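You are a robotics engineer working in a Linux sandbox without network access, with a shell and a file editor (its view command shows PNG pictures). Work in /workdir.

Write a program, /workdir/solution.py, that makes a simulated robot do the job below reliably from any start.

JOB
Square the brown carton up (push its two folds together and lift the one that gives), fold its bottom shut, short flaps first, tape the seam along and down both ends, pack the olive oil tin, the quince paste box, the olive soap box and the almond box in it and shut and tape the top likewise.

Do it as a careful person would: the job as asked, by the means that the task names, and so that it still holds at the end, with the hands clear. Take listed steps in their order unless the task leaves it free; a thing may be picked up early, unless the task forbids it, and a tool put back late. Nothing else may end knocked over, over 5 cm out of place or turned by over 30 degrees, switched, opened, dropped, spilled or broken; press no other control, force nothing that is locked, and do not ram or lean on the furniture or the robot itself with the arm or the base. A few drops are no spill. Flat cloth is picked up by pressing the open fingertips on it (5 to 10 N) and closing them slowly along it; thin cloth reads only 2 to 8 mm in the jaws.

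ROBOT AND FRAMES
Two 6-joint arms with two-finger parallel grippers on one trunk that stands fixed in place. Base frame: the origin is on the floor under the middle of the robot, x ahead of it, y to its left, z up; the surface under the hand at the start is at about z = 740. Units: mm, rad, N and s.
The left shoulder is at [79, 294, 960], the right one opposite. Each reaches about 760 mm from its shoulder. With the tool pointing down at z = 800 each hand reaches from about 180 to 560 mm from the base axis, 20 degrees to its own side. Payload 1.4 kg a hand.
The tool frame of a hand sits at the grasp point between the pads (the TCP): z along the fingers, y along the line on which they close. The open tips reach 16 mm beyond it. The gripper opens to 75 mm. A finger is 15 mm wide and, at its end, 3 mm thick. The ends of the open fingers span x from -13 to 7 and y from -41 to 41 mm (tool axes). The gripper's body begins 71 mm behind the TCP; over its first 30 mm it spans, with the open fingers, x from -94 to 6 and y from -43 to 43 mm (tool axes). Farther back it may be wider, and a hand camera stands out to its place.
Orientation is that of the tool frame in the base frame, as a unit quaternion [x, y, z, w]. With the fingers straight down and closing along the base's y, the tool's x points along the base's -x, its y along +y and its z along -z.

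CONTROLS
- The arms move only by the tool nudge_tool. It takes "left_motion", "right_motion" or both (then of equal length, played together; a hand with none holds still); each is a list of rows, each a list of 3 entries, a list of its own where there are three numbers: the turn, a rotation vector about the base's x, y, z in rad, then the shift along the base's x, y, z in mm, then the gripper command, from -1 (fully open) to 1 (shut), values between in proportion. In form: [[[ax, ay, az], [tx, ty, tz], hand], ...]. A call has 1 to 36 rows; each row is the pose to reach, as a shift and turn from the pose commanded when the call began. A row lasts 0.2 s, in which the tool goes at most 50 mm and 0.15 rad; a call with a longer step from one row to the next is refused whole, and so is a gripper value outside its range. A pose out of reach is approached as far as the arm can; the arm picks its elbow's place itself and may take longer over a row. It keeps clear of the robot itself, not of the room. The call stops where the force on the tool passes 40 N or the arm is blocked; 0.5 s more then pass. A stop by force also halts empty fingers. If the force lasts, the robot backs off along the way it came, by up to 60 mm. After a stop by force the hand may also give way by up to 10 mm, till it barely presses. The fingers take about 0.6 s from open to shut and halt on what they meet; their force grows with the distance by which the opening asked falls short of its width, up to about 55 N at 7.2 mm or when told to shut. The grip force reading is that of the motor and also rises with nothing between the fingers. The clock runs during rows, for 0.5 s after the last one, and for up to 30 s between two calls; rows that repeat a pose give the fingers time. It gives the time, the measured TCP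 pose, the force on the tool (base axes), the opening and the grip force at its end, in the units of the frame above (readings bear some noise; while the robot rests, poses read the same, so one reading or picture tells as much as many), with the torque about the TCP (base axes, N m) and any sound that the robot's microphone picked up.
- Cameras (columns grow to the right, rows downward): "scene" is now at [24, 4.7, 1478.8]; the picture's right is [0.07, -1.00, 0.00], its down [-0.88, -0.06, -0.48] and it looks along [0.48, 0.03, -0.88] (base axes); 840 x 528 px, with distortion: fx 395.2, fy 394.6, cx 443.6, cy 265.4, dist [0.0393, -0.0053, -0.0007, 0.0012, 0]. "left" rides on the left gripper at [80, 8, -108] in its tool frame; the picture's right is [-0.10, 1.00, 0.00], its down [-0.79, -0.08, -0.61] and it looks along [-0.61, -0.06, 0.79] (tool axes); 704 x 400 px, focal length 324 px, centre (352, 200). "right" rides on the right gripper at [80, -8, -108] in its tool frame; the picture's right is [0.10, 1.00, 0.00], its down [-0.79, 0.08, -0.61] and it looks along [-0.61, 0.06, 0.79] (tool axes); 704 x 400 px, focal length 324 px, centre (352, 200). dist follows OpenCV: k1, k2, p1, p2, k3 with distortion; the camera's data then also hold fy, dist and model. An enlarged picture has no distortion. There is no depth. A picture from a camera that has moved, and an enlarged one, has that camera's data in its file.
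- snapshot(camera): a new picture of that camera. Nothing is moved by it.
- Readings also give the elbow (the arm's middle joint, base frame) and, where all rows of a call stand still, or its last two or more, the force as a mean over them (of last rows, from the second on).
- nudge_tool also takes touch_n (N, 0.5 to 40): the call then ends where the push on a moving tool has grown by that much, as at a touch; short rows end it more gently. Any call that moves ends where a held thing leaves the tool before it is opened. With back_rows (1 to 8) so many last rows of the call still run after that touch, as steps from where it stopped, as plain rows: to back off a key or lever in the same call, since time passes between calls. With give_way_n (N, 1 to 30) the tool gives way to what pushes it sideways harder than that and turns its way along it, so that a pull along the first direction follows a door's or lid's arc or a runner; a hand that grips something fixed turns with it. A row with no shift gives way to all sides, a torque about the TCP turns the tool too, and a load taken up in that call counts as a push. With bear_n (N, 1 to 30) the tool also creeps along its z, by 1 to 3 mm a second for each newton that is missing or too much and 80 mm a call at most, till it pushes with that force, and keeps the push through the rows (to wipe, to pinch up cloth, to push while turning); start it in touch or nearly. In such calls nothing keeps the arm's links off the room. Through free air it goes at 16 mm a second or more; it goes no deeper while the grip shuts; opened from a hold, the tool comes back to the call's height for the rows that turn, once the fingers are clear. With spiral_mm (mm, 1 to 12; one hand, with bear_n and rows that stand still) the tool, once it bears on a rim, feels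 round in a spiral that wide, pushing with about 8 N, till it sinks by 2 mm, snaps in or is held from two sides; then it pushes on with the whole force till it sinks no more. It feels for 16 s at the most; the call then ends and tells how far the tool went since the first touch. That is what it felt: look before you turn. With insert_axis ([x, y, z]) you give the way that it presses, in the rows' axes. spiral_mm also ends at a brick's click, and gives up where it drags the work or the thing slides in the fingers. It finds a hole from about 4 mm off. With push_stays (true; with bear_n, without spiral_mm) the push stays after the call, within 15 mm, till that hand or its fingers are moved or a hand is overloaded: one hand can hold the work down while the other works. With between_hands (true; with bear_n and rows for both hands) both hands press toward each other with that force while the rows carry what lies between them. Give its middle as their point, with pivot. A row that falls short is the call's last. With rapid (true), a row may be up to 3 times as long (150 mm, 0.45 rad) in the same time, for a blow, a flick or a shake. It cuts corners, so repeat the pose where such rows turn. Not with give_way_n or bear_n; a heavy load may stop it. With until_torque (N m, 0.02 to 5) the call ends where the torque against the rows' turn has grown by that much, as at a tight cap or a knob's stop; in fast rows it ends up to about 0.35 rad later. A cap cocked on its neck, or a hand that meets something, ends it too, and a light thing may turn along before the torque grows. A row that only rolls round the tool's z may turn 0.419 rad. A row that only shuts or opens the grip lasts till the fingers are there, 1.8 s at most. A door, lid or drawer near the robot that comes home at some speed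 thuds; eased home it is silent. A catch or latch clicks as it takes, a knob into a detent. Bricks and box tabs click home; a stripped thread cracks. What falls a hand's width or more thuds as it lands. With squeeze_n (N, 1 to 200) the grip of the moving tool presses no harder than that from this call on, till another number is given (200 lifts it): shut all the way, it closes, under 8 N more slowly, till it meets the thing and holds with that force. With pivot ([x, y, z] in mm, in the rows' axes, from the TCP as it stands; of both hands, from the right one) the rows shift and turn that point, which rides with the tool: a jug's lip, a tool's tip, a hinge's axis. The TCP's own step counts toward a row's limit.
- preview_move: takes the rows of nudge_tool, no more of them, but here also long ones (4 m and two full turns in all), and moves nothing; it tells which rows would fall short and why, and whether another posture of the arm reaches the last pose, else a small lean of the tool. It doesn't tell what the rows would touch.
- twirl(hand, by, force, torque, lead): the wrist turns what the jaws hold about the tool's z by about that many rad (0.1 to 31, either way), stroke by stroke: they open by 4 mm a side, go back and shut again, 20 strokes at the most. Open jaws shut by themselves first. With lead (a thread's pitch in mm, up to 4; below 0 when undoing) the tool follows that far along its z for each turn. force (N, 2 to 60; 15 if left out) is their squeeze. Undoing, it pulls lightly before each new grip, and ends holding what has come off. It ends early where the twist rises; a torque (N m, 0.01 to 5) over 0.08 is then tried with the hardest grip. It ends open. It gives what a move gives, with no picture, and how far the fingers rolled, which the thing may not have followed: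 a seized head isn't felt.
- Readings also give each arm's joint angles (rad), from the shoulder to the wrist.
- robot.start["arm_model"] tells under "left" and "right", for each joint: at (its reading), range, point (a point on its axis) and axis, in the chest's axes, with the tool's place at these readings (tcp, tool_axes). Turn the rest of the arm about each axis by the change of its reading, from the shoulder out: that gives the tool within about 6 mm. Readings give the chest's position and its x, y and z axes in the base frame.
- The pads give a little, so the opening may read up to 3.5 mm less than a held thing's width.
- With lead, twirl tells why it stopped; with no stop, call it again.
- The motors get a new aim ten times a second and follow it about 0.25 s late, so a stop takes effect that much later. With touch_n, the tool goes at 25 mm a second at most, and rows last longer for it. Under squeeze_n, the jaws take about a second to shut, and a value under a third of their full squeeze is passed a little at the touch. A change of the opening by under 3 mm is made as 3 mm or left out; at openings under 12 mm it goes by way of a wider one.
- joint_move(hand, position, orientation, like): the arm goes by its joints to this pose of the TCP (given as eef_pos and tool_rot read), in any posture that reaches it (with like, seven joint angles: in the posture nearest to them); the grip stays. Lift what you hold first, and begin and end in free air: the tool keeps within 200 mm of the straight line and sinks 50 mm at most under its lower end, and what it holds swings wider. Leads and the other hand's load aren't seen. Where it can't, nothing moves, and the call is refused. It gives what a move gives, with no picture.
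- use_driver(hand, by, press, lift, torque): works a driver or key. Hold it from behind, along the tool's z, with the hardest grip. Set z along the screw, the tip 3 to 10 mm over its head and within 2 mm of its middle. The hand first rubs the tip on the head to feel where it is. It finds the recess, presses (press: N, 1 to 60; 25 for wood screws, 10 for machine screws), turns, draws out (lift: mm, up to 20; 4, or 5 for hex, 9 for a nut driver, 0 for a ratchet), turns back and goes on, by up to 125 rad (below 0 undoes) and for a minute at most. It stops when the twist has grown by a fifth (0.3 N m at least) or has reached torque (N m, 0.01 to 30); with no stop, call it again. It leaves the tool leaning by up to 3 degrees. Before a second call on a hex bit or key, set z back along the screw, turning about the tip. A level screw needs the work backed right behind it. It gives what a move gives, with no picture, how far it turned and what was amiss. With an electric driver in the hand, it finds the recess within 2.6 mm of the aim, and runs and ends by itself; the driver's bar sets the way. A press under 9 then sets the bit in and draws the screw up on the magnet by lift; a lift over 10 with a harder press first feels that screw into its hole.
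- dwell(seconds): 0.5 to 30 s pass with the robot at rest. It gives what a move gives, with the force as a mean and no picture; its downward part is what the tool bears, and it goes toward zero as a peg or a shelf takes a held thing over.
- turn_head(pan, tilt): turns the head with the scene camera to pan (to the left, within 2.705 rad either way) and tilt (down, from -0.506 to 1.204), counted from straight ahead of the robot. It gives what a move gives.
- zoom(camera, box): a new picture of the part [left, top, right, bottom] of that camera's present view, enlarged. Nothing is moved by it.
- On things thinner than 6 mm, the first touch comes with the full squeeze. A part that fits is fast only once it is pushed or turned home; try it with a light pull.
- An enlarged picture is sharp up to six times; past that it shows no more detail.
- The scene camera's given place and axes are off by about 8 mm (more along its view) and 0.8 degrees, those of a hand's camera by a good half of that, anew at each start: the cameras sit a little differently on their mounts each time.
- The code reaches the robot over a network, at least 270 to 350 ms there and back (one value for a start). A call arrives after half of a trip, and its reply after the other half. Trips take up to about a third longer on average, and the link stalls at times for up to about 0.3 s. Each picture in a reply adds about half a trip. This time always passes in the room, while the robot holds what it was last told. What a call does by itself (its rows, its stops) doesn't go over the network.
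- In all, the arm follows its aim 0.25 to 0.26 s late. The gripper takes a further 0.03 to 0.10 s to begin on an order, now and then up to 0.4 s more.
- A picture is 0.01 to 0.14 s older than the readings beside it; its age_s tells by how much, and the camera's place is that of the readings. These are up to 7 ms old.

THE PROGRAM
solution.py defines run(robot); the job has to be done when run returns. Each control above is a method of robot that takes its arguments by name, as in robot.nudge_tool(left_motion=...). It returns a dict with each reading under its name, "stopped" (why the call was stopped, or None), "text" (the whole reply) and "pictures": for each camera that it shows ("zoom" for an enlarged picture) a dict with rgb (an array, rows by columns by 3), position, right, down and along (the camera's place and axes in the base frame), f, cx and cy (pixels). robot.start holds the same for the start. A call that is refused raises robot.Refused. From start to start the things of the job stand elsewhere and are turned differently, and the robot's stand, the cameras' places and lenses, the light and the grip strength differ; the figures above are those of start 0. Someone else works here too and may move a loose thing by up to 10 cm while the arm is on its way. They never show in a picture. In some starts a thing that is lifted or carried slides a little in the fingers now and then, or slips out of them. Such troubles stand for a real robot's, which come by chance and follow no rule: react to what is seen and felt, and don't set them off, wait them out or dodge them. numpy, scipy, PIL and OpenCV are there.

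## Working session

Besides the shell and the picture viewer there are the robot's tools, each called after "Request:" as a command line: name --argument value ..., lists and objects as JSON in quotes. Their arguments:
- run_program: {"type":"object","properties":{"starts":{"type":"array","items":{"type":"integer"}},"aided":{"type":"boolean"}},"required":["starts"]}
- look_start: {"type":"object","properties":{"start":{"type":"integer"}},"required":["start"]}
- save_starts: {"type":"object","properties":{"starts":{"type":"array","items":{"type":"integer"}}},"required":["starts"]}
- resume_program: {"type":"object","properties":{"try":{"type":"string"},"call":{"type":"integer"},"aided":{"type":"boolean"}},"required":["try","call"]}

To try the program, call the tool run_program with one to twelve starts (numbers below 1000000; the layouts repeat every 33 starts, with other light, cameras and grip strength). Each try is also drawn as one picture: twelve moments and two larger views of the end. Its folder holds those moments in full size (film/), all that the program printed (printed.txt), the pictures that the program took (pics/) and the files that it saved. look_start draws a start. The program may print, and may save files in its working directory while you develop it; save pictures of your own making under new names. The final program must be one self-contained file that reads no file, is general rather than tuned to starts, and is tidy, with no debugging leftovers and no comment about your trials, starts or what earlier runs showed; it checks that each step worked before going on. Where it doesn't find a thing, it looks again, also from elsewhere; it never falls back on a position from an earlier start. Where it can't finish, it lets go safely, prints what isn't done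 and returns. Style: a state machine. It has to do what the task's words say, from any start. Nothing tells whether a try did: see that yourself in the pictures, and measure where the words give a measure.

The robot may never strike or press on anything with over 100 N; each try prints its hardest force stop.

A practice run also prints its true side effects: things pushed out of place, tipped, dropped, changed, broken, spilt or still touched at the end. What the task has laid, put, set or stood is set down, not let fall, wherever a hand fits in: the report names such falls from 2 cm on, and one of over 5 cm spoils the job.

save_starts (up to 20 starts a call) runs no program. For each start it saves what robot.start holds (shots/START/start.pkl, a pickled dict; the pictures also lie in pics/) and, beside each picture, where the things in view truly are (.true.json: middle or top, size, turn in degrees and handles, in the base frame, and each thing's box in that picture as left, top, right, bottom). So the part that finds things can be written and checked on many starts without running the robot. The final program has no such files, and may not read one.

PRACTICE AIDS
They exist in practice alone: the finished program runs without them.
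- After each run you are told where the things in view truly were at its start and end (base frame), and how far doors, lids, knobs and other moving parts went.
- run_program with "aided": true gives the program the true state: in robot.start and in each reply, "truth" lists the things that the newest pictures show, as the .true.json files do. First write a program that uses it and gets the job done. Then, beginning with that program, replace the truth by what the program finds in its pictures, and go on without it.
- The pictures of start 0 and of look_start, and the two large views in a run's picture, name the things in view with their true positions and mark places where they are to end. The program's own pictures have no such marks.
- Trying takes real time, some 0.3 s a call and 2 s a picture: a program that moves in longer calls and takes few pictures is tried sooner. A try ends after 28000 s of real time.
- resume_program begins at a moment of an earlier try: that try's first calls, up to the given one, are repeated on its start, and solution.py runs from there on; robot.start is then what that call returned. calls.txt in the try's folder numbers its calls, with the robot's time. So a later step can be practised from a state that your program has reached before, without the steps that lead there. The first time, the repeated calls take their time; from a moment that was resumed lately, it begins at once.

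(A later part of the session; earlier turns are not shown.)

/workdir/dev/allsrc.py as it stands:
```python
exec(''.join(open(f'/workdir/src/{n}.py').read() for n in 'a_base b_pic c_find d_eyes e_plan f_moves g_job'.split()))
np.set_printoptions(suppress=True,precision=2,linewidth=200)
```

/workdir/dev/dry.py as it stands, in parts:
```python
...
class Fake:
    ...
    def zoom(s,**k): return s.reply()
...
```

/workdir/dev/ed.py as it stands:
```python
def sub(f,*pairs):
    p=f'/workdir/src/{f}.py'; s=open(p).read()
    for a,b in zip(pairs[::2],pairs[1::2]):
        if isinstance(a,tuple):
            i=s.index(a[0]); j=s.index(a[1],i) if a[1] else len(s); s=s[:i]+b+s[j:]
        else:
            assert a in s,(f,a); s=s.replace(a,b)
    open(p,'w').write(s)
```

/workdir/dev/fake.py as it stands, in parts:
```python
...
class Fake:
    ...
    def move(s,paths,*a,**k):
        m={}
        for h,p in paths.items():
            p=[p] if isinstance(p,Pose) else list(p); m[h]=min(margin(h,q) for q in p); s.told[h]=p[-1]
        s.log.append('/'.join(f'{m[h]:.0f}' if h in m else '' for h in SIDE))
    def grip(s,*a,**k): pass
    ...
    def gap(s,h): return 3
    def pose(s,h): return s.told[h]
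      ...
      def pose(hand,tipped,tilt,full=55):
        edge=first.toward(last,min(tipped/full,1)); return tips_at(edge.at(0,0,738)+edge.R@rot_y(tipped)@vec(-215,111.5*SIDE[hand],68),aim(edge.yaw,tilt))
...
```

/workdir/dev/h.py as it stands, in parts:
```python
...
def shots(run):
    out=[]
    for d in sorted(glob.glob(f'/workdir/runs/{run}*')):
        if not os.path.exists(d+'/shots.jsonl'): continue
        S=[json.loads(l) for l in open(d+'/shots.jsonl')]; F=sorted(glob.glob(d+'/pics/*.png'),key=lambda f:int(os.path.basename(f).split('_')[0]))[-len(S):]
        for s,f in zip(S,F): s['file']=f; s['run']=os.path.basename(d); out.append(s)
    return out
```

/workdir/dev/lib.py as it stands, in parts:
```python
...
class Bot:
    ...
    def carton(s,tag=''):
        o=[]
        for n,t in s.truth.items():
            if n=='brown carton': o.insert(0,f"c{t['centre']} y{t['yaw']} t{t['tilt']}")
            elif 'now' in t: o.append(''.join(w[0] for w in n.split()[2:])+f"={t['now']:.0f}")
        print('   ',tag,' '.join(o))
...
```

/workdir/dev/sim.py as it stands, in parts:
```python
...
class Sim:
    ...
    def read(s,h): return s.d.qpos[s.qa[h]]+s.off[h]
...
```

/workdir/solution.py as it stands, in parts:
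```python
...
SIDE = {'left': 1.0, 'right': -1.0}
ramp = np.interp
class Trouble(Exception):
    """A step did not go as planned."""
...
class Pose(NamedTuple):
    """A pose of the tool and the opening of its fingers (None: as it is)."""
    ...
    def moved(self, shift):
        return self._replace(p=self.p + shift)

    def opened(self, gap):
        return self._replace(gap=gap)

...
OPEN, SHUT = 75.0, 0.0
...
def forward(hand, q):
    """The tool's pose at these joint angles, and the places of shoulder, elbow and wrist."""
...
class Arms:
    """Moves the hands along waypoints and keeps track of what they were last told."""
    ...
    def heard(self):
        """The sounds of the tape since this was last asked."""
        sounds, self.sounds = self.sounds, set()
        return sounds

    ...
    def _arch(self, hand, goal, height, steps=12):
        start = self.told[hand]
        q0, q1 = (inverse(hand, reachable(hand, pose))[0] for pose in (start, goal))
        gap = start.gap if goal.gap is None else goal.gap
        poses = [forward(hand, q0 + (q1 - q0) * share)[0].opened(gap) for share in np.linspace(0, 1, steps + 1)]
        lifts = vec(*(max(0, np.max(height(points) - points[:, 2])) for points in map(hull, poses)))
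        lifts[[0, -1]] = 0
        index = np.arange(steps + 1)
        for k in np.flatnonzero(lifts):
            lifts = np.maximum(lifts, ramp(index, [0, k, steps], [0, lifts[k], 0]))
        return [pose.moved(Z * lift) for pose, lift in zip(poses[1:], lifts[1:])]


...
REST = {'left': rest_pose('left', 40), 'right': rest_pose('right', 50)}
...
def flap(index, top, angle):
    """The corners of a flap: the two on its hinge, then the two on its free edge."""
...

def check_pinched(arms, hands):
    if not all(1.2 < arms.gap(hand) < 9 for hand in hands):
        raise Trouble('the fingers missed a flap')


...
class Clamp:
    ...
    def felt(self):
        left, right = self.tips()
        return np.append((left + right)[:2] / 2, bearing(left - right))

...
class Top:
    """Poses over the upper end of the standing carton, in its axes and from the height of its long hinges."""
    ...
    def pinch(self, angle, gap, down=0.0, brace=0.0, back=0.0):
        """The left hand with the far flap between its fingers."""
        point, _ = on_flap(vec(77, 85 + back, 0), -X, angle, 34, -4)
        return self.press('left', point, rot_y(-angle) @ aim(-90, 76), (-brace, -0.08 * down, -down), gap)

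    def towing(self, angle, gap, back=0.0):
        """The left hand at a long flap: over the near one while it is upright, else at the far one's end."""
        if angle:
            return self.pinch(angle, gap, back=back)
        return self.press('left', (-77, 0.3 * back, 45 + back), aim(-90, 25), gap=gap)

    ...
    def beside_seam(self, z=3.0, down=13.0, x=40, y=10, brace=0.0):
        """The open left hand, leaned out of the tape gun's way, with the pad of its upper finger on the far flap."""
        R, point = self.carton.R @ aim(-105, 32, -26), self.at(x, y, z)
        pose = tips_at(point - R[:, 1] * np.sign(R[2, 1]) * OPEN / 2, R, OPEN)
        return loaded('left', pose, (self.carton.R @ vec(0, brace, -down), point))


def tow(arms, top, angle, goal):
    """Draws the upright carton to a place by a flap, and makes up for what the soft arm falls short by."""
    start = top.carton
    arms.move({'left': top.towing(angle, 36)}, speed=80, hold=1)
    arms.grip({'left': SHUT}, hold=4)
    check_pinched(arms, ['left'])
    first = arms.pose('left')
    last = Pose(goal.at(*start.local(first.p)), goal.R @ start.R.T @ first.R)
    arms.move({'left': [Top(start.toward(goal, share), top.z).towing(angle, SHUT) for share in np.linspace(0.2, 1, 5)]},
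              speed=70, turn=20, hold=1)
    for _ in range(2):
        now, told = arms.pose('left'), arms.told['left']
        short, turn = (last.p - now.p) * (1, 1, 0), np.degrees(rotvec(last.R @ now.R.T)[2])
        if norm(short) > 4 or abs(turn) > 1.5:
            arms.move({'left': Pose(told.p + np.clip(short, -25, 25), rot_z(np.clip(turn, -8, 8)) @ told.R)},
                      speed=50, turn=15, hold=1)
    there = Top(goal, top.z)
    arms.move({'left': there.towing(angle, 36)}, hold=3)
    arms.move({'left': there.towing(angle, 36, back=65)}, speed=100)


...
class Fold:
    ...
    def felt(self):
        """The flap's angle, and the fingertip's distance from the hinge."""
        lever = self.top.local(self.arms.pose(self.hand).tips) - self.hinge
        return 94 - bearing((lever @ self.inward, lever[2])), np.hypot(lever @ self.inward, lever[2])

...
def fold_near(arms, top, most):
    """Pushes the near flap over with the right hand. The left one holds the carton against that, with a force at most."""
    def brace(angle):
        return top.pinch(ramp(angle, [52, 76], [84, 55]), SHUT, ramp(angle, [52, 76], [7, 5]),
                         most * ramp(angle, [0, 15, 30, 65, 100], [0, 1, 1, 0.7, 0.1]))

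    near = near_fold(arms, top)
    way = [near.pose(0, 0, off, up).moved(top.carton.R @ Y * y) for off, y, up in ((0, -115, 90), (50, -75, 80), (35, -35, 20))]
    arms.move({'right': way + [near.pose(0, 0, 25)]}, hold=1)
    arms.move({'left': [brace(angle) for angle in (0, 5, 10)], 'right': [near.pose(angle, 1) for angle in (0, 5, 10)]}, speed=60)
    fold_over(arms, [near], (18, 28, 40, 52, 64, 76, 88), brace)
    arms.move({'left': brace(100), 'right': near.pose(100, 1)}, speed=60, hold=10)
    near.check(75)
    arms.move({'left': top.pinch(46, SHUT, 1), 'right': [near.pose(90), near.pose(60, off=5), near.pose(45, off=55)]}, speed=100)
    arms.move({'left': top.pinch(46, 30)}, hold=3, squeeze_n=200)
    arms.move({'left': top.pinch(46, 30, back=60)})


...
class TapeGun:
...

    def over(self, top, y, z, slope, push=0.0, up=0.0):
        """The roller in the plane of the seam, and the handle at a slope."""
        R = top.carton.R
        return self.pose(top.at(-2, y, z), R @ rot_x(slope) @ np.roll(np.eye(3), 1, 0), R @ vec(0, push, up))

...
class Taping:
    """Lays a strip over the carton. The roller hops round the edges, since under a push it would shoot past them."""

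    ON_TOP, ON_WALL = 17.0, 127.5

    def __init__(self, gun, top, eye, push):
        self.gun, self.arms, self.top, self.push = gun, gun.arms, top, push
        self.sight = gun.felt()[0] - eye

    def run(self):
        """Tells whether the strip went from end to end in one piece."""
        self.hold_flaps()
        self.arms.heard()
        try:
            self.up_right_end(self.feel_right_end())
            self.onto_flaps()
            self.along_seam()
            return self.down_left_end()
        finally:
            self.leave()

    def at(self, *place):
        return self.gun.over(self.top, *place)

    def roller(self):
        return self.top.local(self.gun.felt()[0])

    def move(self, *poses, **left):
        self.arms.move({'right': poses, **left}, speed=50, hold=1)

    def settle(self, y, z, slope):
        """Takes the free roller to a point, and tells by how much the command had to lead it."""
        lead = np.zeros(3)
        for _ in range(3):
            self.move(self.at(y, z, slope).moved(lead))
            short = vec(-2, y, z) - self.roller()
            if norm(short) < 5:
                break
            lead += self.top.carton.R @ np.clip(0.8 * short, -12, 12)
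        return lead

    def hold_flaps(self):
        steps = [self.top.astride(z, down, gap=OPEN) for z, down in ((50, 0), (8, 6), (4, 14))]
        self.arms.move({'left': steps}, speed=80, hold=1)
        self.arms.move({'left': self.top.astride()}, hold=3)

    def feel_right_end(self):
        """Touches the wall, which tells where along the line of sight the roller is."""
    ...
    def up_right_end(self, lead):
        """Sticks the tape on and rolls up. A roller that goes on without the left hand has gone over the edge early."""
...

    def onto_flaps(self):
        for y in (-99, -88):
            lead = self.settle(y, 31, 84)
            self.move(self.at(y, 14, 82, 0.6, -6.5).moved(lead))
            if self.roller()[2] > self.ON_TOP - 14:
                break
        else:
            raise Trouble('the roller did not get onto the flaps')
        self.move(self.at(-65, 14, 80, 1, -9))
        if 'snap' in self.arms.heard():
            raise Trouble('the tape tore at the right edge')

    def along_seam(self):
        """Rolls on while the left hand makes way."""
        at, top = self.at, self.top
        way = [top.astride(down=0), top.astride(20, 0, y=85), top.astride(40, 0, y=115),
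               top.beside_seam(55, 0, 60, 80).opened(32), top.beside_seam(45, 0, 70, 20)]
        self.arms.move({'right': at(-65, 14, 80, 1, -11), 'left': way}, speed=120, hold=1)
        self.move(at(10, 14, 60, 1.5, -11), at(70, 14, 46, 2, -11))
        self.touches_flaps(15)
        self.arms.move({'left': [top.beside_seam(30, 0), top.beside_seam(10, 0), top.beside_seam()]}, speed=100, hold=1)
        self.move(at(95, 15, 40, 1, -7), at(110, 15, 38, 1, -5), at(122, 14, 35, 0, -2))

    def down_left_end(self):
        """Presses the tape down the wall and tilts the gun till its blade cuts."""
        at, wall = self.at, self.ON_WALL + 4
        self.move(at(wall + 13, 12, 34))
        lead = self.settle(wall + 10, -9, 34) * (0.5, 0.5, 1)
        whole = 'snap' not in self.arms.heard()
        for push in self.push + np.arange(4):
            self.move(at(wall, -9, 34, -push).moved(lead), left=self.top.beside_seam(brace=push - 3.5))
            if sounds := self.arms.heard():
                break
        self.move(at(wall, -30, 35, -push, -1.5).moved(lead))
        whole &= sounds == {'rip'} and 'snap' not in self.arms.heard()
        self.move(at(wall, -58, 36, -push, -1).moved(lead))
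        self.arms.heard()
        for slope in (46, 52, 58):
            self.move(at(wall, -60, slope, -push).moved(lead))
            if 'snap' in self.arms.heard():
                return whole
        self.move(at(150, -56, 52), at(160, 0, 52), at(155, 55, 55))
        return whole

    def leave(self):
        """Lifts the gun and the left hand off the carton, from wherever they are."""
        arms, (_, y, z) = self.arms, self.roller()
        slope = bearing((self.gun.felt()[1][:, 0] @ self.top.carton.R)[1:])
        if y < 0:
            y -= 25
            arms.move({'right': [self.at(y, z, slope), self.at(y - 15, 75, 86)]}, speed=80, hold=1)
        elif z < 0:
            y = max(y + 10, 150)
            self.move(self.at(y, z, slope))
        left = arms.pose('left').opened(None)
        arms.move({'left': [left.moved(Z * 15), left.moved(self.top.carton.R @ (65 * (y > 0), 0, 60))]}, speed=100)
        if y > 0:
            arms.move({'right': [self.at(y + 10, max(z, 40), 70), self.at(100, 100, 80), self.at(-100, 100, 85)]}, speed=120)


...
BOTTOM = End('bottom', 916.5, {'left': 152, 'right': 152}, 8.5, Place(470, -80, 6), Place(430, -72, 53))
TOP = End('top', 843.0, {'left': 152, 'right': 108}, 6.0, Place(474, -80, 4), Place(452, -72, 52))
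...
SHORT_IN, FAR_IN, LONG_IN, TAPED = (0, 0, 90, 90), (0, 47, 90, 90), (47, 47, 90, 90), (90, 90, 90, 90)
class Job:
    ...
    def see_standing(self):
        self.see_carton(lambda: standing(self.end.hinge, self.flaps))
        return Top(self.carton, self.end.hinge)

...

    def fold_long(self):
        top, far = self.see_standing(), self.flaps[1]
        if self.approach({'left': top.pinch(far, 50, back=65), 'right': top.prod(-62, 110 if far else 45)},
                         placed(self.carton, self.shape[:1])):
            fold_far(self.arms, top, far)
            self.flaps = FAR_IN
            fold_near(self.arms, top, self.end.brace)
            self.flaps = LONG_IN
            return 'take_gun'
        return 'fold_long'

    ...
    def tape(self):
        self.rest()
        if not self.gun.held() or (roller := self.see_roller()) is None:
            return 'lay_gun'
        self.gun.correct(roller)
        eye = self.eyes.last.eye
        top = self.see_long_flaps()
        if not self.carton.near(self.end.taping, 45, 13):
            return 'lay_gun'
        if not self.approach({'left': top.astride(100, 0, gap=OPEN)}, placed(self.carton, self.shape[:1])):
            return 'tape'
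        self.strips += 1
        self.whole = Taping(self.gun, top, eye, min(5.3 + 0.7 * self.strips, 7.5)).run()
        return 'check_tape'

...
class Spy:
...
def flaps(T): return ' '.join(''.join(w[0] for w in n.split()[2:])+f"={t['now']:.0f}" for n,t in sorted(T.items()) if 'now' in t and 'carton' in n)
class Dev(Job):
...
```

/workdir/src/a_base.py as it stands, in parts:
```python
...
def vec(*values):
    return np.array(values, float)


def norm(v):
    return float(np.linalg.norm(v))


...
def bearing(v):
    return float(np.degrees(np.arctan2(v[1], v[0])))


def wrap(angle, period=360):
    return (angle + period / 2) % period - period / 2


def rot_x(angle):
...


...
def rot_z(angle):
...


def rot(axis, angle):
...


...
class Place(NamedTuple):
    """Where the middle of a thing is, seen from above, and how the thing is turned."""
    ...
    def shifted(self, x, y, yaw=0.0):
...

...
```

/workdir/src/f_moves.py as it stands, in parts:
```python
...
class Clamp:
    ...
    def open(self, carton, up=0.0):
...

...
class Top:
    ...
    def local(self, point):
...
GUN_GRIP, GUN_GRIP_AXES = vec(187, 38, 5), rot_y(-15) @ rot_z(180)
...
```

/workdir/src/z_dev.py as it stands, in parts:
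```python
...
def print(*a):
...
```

```bash
cd /workdir; cat > /tmp/a.py <<'E'
exec(open('/workdir/dev/allsrc.py').read())
import json,glob,sys
np.set_printoptions(precision=0)
def true_carton(T):
    f=T.get('brown carton')
    if not f: return None
    p=Place(*f['centre'][:2],wrap(f['yaw']+90,180)); z=f['centre'][2]
    return p.shifted(76.7 if z>840 else -76.7,0)
for run in sys.argv[1:]:
  print(run)
  for l in open(glob.glob(f'/workdir/runs/{run}*/shots.jsonl')[0]):
    s=json.loads(l); T=s['truth']; g=T.get('green tape gun'); c=true_carton(T)
    if s['tag']!='tape' or not g or not c: continue
    hinge=916.5 if s['end']=='bottom' else 843
    d=vec(*g['handles'][0])-g['centre']; G=np.array(s['poses']['right'][1])@GUN_GRIP_AXES.T
    def mk(v): return rot(Z,v[0])@G@rot_x(v[1])@rot_z(v[2])
    def mis(v):
        M=mk(v); return [*(M@rot_z(-8.7)@X*norm(d)-d)/0.5, wrap(bearing(-M[:,0])-g['yaw'])*norm(M[:2,0])/0.4,(np.degrees(np.arccos(-M[2,2]))-g['tilt'])/0.4,*(v/10)]
    r=least_squares(mis,np.zeros(3)); M=mk(r.x); ro=vec(*g['centre'])-M@vec(137,55,0); ax=M[:,2]@c.R
    if abs(c.local(ro)[1])<165: print(s['n'],c.local(ro)-Z*hinge,'axis yaw %.0f dip %.0f'%(bearing(ax),np.degrees(np.arcsin(ax[2]))),'slope %.0f'%bearing((M[:,0]@c.R)[1:]),r.x,round(r.cost,1))
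E
python3 /tmp/a.py 163 164 155 154 | awk '{print}' | tr -s ' '
```

```text
163
182 [ 11. -159. -41.] axis yaw -11 dip -1 slope 87 [-31. 20. -2.] 33.9
184 [ 12. -146. -55.] axis yaw -13 dip -1 slope 88 [-24. 9. -2.] 36.7
186 [ 13. -146. -52.] axis yaw -13 dip -1 slope 87 [-27. 12. -2.] 34.8
188 [ 16. -129. -45.] axis yaw -13 dip -0 slope 88 [-9. -6. -2.] 39.8
190 [ 14. -126. -51.] axis yaw -13 dip -0 slope 88 [-11. -3. -2.] 37.3
192 [ 14. -128. -24.] axis yaw -14 dip -0 slope 88 [-8. -7. -2.] 37.0
194 [ 13. -129. -1.] axis yaw -13 dip -0 slope 88 [-9. -5. -3.] 45.0
196 [ 6. -131. 28.] axis yaw -8 dip -1 slope 86 [-36. 27. -2.] 26.2
198 [ -2. -100. 29.] axis yaw -3 dip -2 slope 83 [-31. 27. -3.] 12.3
200 [ -2. -101. 30.] axis yaw -3 dip -2 slope 83 [-30. 26. -3.] 11.6
202 [ -6. -93. 17.] axis yaw -1 dip -3 slope 82 [-24. 22. -3.] 8.0
204 [ -4. -68. 17.] axis yaw -1 dip -2 slope 78 [-13. 11. -3.] 2.4
206 [ -7. -65. 17.] axis yaw 0 dip -3 slope 78 [-16. 15. -3.] 2.6
208 [-4. 83. 16.] axis yaw 0 dip -1 slope 46 [-5. 3. -4.] 0.2
210 [-4. 82. 16.] axis yaw 0 dip -1 slope 45 [-4. 3. -4.] 0.4
212 [-10. 125. 1.] axis yaw -0 dip -2 slope 33 [-3. 2. -4.] 0.4
214 [-10. 142. 4.] axis yaw -1 dip -1 slope 31 [-3. 1. -4.] 1.7
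216 [-10. 144. -11.] axis yaw -1 dip -1 slope 31 [-3. 2. -4.] 0.5
218 [-12. 141. -16.] axis yaw -0 dip -1 slope 31 [-3. 2. -4.] 0.1
220 [-15. 125. -11.] axis yaw -2 dip -1 slope 29 [-2. 1. -4.] 0.4
222 [-15. 127. -12.] axis yaw -2 dip -1 slope 30 [-3. 1. -3.] 0.1
224 [-15. 127. -12.] axis yaw -2 dip -1 slope 30 [-3. 1. -3.] 0.1
226 [-15. 127. -12.] axis yaw -2 dip -1 slope 30 [-2. 1. -3.] 0.1
228 [-15. 126. -30.] axis yaw -2 dip -1 slope 31 [-2. 1. -3.] 0.6
230 [-12. 126. -56.] axis yaw -2 dip -0 slope 32 [-2. 1. -3.] 0.2
232 [-12. 126. -61.] axis yaw -2 dip -1 slope 42 [-3. 2. -2.] 0.4
234 [ -8. 125. -61.] axis yaw -3 dip -1 slope 47 [-3. 2. -2.] 0.3
236 [-10. 149. -62.] axis yaw -1 dip -2 slope 47 [-4. 3. -3.] 0.6
238 [-11. 140. -60.] axis yaw -2 dip -2 slope 46 [-4. 3. -4.] 0.2
240 [ 0. -100. 100.] axis yaw -5 dip -2 slope 83 [-30. 25. -2.] 11.6
164
164 [ 25. -162. -41.] axis yaw -24 dip -1 slope 90 [-49. 25. 1.] 60.8
166 [ 29. -151. -54.] axis yaw -27 dip -1 slope 90 [-40. 13. 1.] 56.2
168 [ 29. -150. -54.] axis yaw -27 dip -1 slope 90 [-40. 13. 1.] 56.2
170 [ 28. -151. -49.] axis yaw -25 dip -1 slope 90 [-43. 17. 1.] 60.9
172 [ 29. -138. -44.] axis yaw -26 dip -1 slope 90 [-29. 3. 0.] 62.6
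174 [ 34. -137. -48.] axis yaw -30 dip -0 slope 90 [-27. -4. 1.] 69.2
176 [ 29. -137. -21.] axis yaw -26 dip -0 slope 90 [-27. 1. 0.] 73.8
178 [ 34. -138. 4.] axis yaw -30 dip 0 slope 90 [-24. -6. 0.] 55.7
180 [ 13. -133. 30.] axis yaw -13 dip -2 slope 89 [-48. 35. 2.] 37.6
182 [ 2. -99. 30.] axis yaw -7 dip -4 slope 88 [-46. 39. 1.] 32.7
184 [ -4. -89. 18.] axis yaw -2 dip -4 slope 87 [-42. 40. 1.] 27.2
186 [ -7. -59. 18.] axis yaw -0 dip -5 slope 83 [-33. 32. 0.] 12.9
188 [ -6. -60. 18.] axis yaw -0 dip -5 slope 83 [-32. 32. 0.] 13.2
190 [-3. 68. 16.] axis yaw -1 dip -3 slope 46 [-8. 7. -4.] 0.6
192 [-3. 67. 17.] axis yaw -1 dip -3 slope 45 [-8. 7. -4.] 0.7
194 [ -7. 110. 16.] axis yaw -1 dip -5 slope 30 [-5. 6. -5.] 0.5
196 [ -8. 130. 8.] axis yaw -1 dip -5 slope 29 [-5. 5. -5.] 0.5
198 [ -6. 131. -5.] axis yaw -0 dip -5 slope 29 [-5. 6. -5.] 0.5
200 [ -6. 132. -9.] axis yaw -1 dip -4 slope 30 [-5. 5. -4.] 0.6
202 [ -2. 125. -10.] axis yaw -5 dip -4 slope 29 [-4. 5. -4.] 0.3
204 [ -2. 126. -33.] axis yaw -4 dip -5 slope 30 [-4. 5. -4.] 0.3
206 [ -1. 124. -56.] axis yaw -4 dip -5 slope 30 [-5. 5. -5.] 0.6
208 [ -2. 124. -65.] axis yaw -3 dip -5 slope 41 [-6. 7. -4.] 0.6
210 [ 0. 125. -62.] axis yaw -3 dip -4 slope 47 [-7. 7. -3.] 1.4
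212 [ -6. 141. -62.] axis yaw -4 dip -5 slope 47 [-8. 8. -4.] 1.7
214 [ -6. 137. -62.] axis yaw -4 dip -5 slope 47 [-8. 8. -4.] 0.7
216 [ -4. -95. 101.] axis yaw -6 dip -3 slope 87 [-44. 41. 2.] 28.9
155
185 [-5. 83. 16.] axis yaw -1 dip -0 slope 46 [-4. 1. -4.] 0.3
188 [ -9. 125. 1.] axis yaw -0 dip -2 slope 33 [-3. 2. -4.] 0.3
190 [-11. 141. 6.] axis yaw -1 dip -1 slope 30 [-3. 1. -4.] 0.4
192 [ -8. 144. -11.] axis yaw -0 dip -1 slope 32 [-3. 2. -4.] 0.1
194 [-14. 128. -9.] axis yaw -3 dip -1 slope 30 [-2. 1. -3.] 0.3
196 [-12. 127. -9.] axis yaw -2 dip -1 slope 30 [-2. 1. -3.] 0.1
198 [-12. 125. -28.] axis yaw -2 dip -1 slope 30 [-2. 1. -3.] 0.5
200 [-12. 126. -56.] axis yaw -2 dip -1 slope 31 [-2. 1. -3.] 0.5
202 [-10. 126. -61.] axis yaw -2 dip -1 slope 42 [-3. 2. -3.] 0.1
204 [ -7. 124. -60.] axis yaw -4 dip -1 slope 47 [-4. 2. -3.] 0.3
206 [ -9. 144. -62.] axis yaw -2 dip -2 slope 46 [-4. 3. -4.] 0.3
154
183 [-3. 82. 15.] axis yaw -0 dip -0 slope 45 [-4. 2. -4.] 0.7
186 [-10. 125. 1.] axis yaw -1 dip -2 slope 33 [-4. 1. -4.] 0.6
188 [-10. 140. 7.] axis yaw -1 dip -1 slope 30 [-3. 1. -4.] 0.4
190 [ -8. 142. -10.] axis yaw -1 dip -1 slope 31 [-3. 2. -4.] 0.7
192 [-16. 127. -8.] axis yaw -5 dip -2 slope 29 [-3. 2. -3.] 0.3
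194 [-17. 127. -8.] axis yaw -5 dip -2 slope 29 [-3. 2. -3.] 0.3
196 [-17. 127. -7.] axis yaw -8 dip -3 slope 27 [-2. 1. -4.] 0.2
198 [-18. 127. -26.] axis yaw -8 dip -3 slope 28 [-3. 1. -3.] 0.2
200 [-17. 127. -52.] axis yaw -7 dip -3 slope 29 [-3. 2. -3.] 0.2
202 [-18. 128. -54.] axis yaw -12 dip -4 slope 36 [-3. 2. -4.] 0.4
204 [-16. 128. -58.] axis yaw -11 dip -4 slope 43 [-3. 3. -3.] 0.2
206 [-14. 129. -57.] axis yaw -11 dip -4 slope 48 [-4. 3. -4.] 0.3
```

```bash
cd /workdir/dev; cat > /tmp/e.py <<'E'
exec(open('ed.py').read())
sub('a_base',
"""        poses = [forward(hand, q0 + (q1 - q0) * share)[0].opened(gap) for share in np.linspace(0, 1, steps + 1)]
""","""        poses = [forward(hand, q0 + (q1 - q0) * share)[0].opened(gap if share > 0.5 else max(gap, start.gap))
                 for share in np.linspace(0, 1, steps + 1)]
""")
sub('f_moves',
"""    arms.move({'left': there.towing(angle, 36)}, hold=3)
    arms.move({'left': there.towing(angle, 36, back=65)}, speed=100)
""","""    leave_flap(arms, there, angle, 36)


def leave_flap(arms, top, angle, gap):
    \"\"\"Draws the left hand off a flap. The light carton may come along, so the fingers feel whether it has.\"\"\"
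    for start, end in ((0, 65), (65, 115), (115, 150)):
        arms.move({'left': top.towing(angle, gap + start / 5, start)}, hold=3, squeeze_n=200)
        arms.move({'left': top.towing(angle, gap + start / 5, end)}, speed=100)
        arms.grip({'left': SHUT})
        if not pinched(arms, 'left'):
            return
    raise Trouble('the hand does not get off the flap')
""",
"""def check_pinched(arms, hands):
    if not all(1.2 < arms.gap(hand) < 9 for hand in hands):""",
"""def pinched(arms, hand):
    return 1.2 < arms.gap(hand) < 9


def check_pinched(arms, hands):
    if not all(pinched(arms, hand) for hand in hands):""",
"""    arms.move({'left': top.pinch(46, 30)}, hold=3, squeeze_n=200)
    arms.move({'left': top.pinch(46, 30, back=60)})
""","",
"""    def over(self, top, y, z, slope, push=0.0, up=0.0):
        \"\"\"The roller in the plane of the seam, and the handle at a slope.\"\"\"
        R = top.carton.R
        return self.pose(top.at(-2, y, z),""","""    def over(self, top, y, z, slope, push=0.0, up=0.0, aside=0.0):
        \"\"\"The roller in the plane of the seam, and the handle at a slope.\"\"\"
        R = top.carton.R
        return self.pose(top.at(aside, y, z),""",
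("""    ON_TOP, ON_WALL = 17.0, 127.5""","    def roller(self):"),
"""    ON_TOP, ON_WALL = 17.0, 127.5
    LEAD = {-120: 1, -90: 3, 60: 0, 120: 5}  # Along the seam: how far beside it the aim must lie, as the wrist gives.
    ASIDE = vec(0, 6, -6)  # The tape takes only near the middle of the seam, so further tries are made to both sides.

    def __init__(self, gun, top, eye, attempt):
        self.gun, self.arms, self.top = gun, gun.arms, top
        self.sight = gun.felt()[0] - eye
        self.push, self.aside, self.whole = min(6 + 0.7 * attempt, 7.5), self.ASIDE[attempt % 3], True

    def run(self):
        \"\"\"Tells whether the strip went from end to end in one piece.\"\"\"
        self.hold_flaps()
        self.arms.heard()
        try:
            self.up_right_end(self.feel_right_end())
            self.onto_flaps()
            self.along_seam()
            self.down_left_end()
        finally:
            self.leave()
        return self.whole

    def line(self, y):
        return self.aside + ramp(y, *zip(*self.LEAD.items()))

    def at(self, y, *place):
        return self.gun.over(self.top, y, *place, aside=self.line(y))

    def took(self):
        \"\"\"Whether tape was laid since this was last asked.\"\"\"
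        sounds = self.arms.heard()
        self.whole &= 'snap' not in sounds
        return 'rip' in sounds

""",
"short = vec(-2, y, z) - self.roller()","short = vec(self.line(y), y, z) - self.roller()",
("    def onto_flaps(self):","    def along_seam"),
"""    def onto_flaps(self):
        self.took()
        for y, self.aside in zip((-99, -90, -90), self.aside + self.ASIDE):
            lead = self.settle(y, 31, 84)
            self.move(self.at(y, 14, 82, 0.6, -6.5).moved(lead))
            if self.roller()[2] > self.ON_TOP - 14:
                self.move(self.at(-65, 14, 80, 1, -9))
                if self.took():
                    break
                self.move(self.at(-65, 31, 82))
        else:
            raise Trouble('the tape did not take on the flaps')
        if not self.whole:
            raise Trouble('the tape tore at the right edge')

""",
("        lead = self.settle(wall + 10, -9, 34) * (0.5, 0.5, 1)\n        whole","    def leave(self)"),
"""        for push, self.aside in zip(self.push + np.arange(4), self.aside + np.append(self.ASIDE, 0)):
            lead = self.settle(wall + 10, -9, 34) * (0.5, 0.5, 1)
            self.took()
            self.move(at(wall, -9, 34, -push).moved(lead), left=self.top.beside_seam(brace=push - 3.5))
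            if self.took():
                break
            self.move(at(wall + 10, -9, 34).moved(lead), left=self.top.beside_seam())
        else:
            self.whole = False
        self.move(at(wall, -30, 35, -push, -1.5).moved(lead), left=self.top.beside_seam(brace=push - 3.5))
        self.took()
        self.move(at(wall, -58, 36, -push, -1).moved(lead))
        self.arms.heard()
        for slope in (46, 52, 58):
            self.move(at(wall, -60, slope, -push).moved(lead))
            if 'snap' in self.arms.heard():
                return
        self.move(at(150, -56, 52), at(160, 0, 52), at(155, 55, 55))

""")
sub('g_job',"""            self.flaps = LONG_IN
            return 'take_gun'""","""            self.flaps = LONG_IN
            leave_flap(self.arms, top, 46, 30)
            return 'take_gun'""",
"""    def fold_long(self):
        top, far = self.see_standing(), self.flaps[1]
""","""    def fold_long(self):
        if self.flaps == LONG_IN:
            return 'take_gun'
        top, far = self.see_standing(), self.flaps[1]
""",
"""        self.whole = Taping(self.gun, top, eye, min(5.3 + 0.7 * self.strips, 7.5)).run()""","""        self.whole = Taping(self.gun, top, eye, self.strips - 1).run()""")
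E
python3 /tmp/e.py; cat > ltrace.py <<'E'
_am=Arms.move
def _m(s,paths,*a,**k):
    _am(s,paths,*a,**k); rb=s.robot; j=rb.job; f=sys._getframe(1); name=f.f_code.co_name; up=f.f_back.f_code.co_name
    if name=='move' and up in('onto_flaps','along_seam','down_left_end'):
        tp=f.f_locals['s' if 's' in f.f_locals else 'self']; r=tp.roller(); key=up+str(r[2]<-40)
        if (up=='onto_flaps' and r[1]>-75 and r[2]<24 or up=='along_seam' or up=='down_left_end' and r[1]<135) and key not in tp.__dict__:
            tp.__dict__[key]=1; rb.zoom(camera='scene',box=j.eyes.box); print('  T',rb.n,up,r.round(),tp.aside)
    if name=='leave_flap' and j.end is BOTTOM:
        rb.zoom(camera='scene',box=j.eyes.box); c=true_carton(rb.truth); c and print('  F',rb.n,vec(*c).round(),(c.local(s.pose('left').tips)-Z*j.end.hinge).round(),s.gap('left'),flaps(rb.truth))
Arms.move=_m
E
cd ..; TR=99 FIX=0 ./dv; cat dev/ltrace.py >> solution.py; cat dev/dry.py | head -30; cat dev/fake.py | head -60
```

```text
"""dry run of solution.py with a perfect fake robot: reports reach trouble and arm distances"""
import sys,pickle,os,numpy as np,json
sys.path.insert(0,'/workdir')
from scipy.spatial.transform import Rotation as Ro
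os.chdir('/tmp')
import solution as S, builtins
from solution import *
print=builtins.print
exec(open('/workdir/dev/col.py').read())
S.print=lambda *a: builtins.print(*a) if a and str(a[0]).startswith(('!!','MARK')) else None
class Fake:
    class Refused(Exception): pass
    def __init__(s,p,R,truth):
        s.p=dict(p); s.R=dict(R); s.truth=truth; s.t=0; s.start=s.reply()
    def reply(s):
        r={'t':s.t,'stopped':None,'text':'','truth':s.truth,'pictures':{c:None for c in('scene','left','right')}}
        for h in s.p: r.update({h+'_eef_pos':s.p[h],h+'_tool_rot':Ro.from_matrix(s.R[h]).as_quat(),h+'_grip_width':20,h+'_grip_force':0,h+'_contact_force':[0,0,0],h+'_torque':[0,0,0]})
        return r
    def snapshot(s,**k): return s.reply()
    def dwell(s,**k): return s.reply()
    def zoom(s,**k): return s.reply()
    def nudge_tool(s,**k):
        p0,R0=dict(s.p),dict(s.R); n=max(len(k.get(h+'_motion',[])) for h in s.p); s.t+=n*0.2+0.9; d=999; base=999; low=999; m={h:9 for h in s.p}
        for i in range(n):
            for h in s.p:
                if h+'_motion' in k: w=k[h+'_motion'][i]; s.p[h]=p0[h]+w[1]; s.R[h]=Ro.from_rotvec(w[0]).as_matrix()@R0[h]
            cs={h:capsules(h,s.p[h],s.R[h],30) for h in s.p}
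            for h in cs: m[h]=min(m[h],cs[h][1])
            for h in s.p:
                P=cloud(s.p[h],s.R[h],30); base=min(base,boxgap(P,A(-200,-450,800),A(170,450,860))); low=min(low,P[np.linalg.norm(P-s.p[h],axis=1)>60,2].min()-740)
from h import *
src('a_base','b_pic','c_find','d_eyes','e_plan','f_moves')
class Fake:
    def __init__(s): s.told=dict(REST); s.log=[]; s.reply={'text':''}
    def move(s,paths,*a,**k):
        m={}
        for h,p in paths.items():
            p=[p] if isinstance(p,Pose) else list(p); m[h]=min(margin(h,q) for q in p); s.told[h]=p[-1]
        s.log.append('/'.join(f'{m[h]:.0f}' if h in m else '' for h in SIDE))
    def grip(s,*a,**k): pass
    def lag(s,h): return np.zeros(3)
    def gap(s,h): return 3
    def pose(s,h): return s.told[h]
    def travel(s,g,*a,**k): s.move(g)
if __name__=='__main__':
  for x in (479,495,510,525):
    for y in (-60,-105):
        a=Fake(); square_up(a,Place(x,y,0),142); print(x,y,*a.log)
  for T0,A in ((70,55),(64,50),(60,47)):
   for x in (490,510):
    for y in (-45,-105):
      carton=Place(x,y,3); goal=Place(470,-80,6); first,last=carton.shifted(116,0),goal.shifted(-90,-5); o=[]
      def pose(hand,tipped,tilt,full=55):
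        edge=first.toward(last,min(tipped/full,1)); return tips_at(edge.at(0,0,738)+edge.R@rot_y(tipped)@vec(-215,111.5*SIDE[hand],68),aim(edge.yaw,tilt))
      for h in SIDE:
        o+=[h[0],*[round(margin(h,tips_at(carton.at(-96-b,111.5*SIDE[h]-7,804+u),aim(3,T0)))) for b,u in ((50,120),(50,50),(35,10),(0,0))],'|',round(min(margin(h,pose(h,t,T0-t)) for t in np.linspace(0,A,6))),round(min(margin(h,pose(h,t,107-t)) for t in np.linspace(A,90,6)))]
      print(T0,x,y,*o)
```

```bash
cd /workdir; cat > dev/t_dry.py <<'E'
import os,sys; os.chdir('/tmp')
exec(open('/workdir/solution.py').read())
class F:
    class Refused(Exception): pass
    def __init__(s): s.P={h:REST[h] for h in SIDE}; s.g={'left':0,'right':25}; s.start=s.rep(); s.text='rip'
    def rep(s):
        r={'t':0,'stopped':None,'text':getattr(s,'text','')}
        for h in SIDE: r.update({h+'_eef_pos':s.P[h].p,h+'_tool_rot':Rotation.from_matrix(s.P[h].R).as_quat(),h+'_grip_width':s.g[h],h+'_contact_force':[0,0,0]})
        return r
    def zoom(s,**k): return s.rep()
    def nudge_tool(s,**k):
        for h in SIDE:
            if h+'_motion' in k: w=k[h+'_motion'][-1]; s.P[h]=Pose(s.P[h].p+w[1],Rotation.from_rotvec(w[0]).as_matrix()@s.P[h].R)
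        return s.rep()
f=F(); spy=Spy(f); j=Dev(spy); spy.job=j; top=Top(BOTTOM.taping,BOTTOM.hinge)
j.gun.correct=lambda r:None
Taping.roller=lambda s:s.top.local(s.gun.felt()[0])*(1,1,0)+(0,0,17)
for text in ('rip',''):
    f.text=text; t=Taping(j.gun,top,vec(0,0,1480),0)
    for step in (t.hold_flaps,t.onto_flaps,t.along_seam,t.down_left_end,t.leave,lambda:leave_flap(j.arms,top,46,30),j.rest,lambda:tow(j.arms,top,0,TOP.taping)):
        try: step(); builtins.print('ok',spy.n,t.whole,t.aside)
        except Trouble as e: builtins.print(e)
E
python3 dev/t_dry.py; grep -v '>>' /tmp/log.txt | tail -5
```

```text
ok 3 True 0.0
ok 10 True 0.0
ok 15 True 0.0
ok 27 True 0.0
ok 29 True 0.0
ok 34 True 0.0
ok 35 True 0.0
the fingers missed a flap
ok 40 True 0.0
the tape did not take on the flaps
ok 65 True -6.0
ok 93 False -6.0
ok 95 False -6.0
ok 100 False -6.0
ok 101 False -6.0
the fingers missed a flap
  T 13 along_seam [-25. 106.  17.] 0.0
  T 21 down_left_end [-28.  81.  17.] 0.0
  T 46 onto_flaps [-30. -66.  17.] 0.0
  T 63 along_seam [-30. 106.  17.] -6.0
  T 71 down_left_end [-34.  82.  17.] -6.0
```

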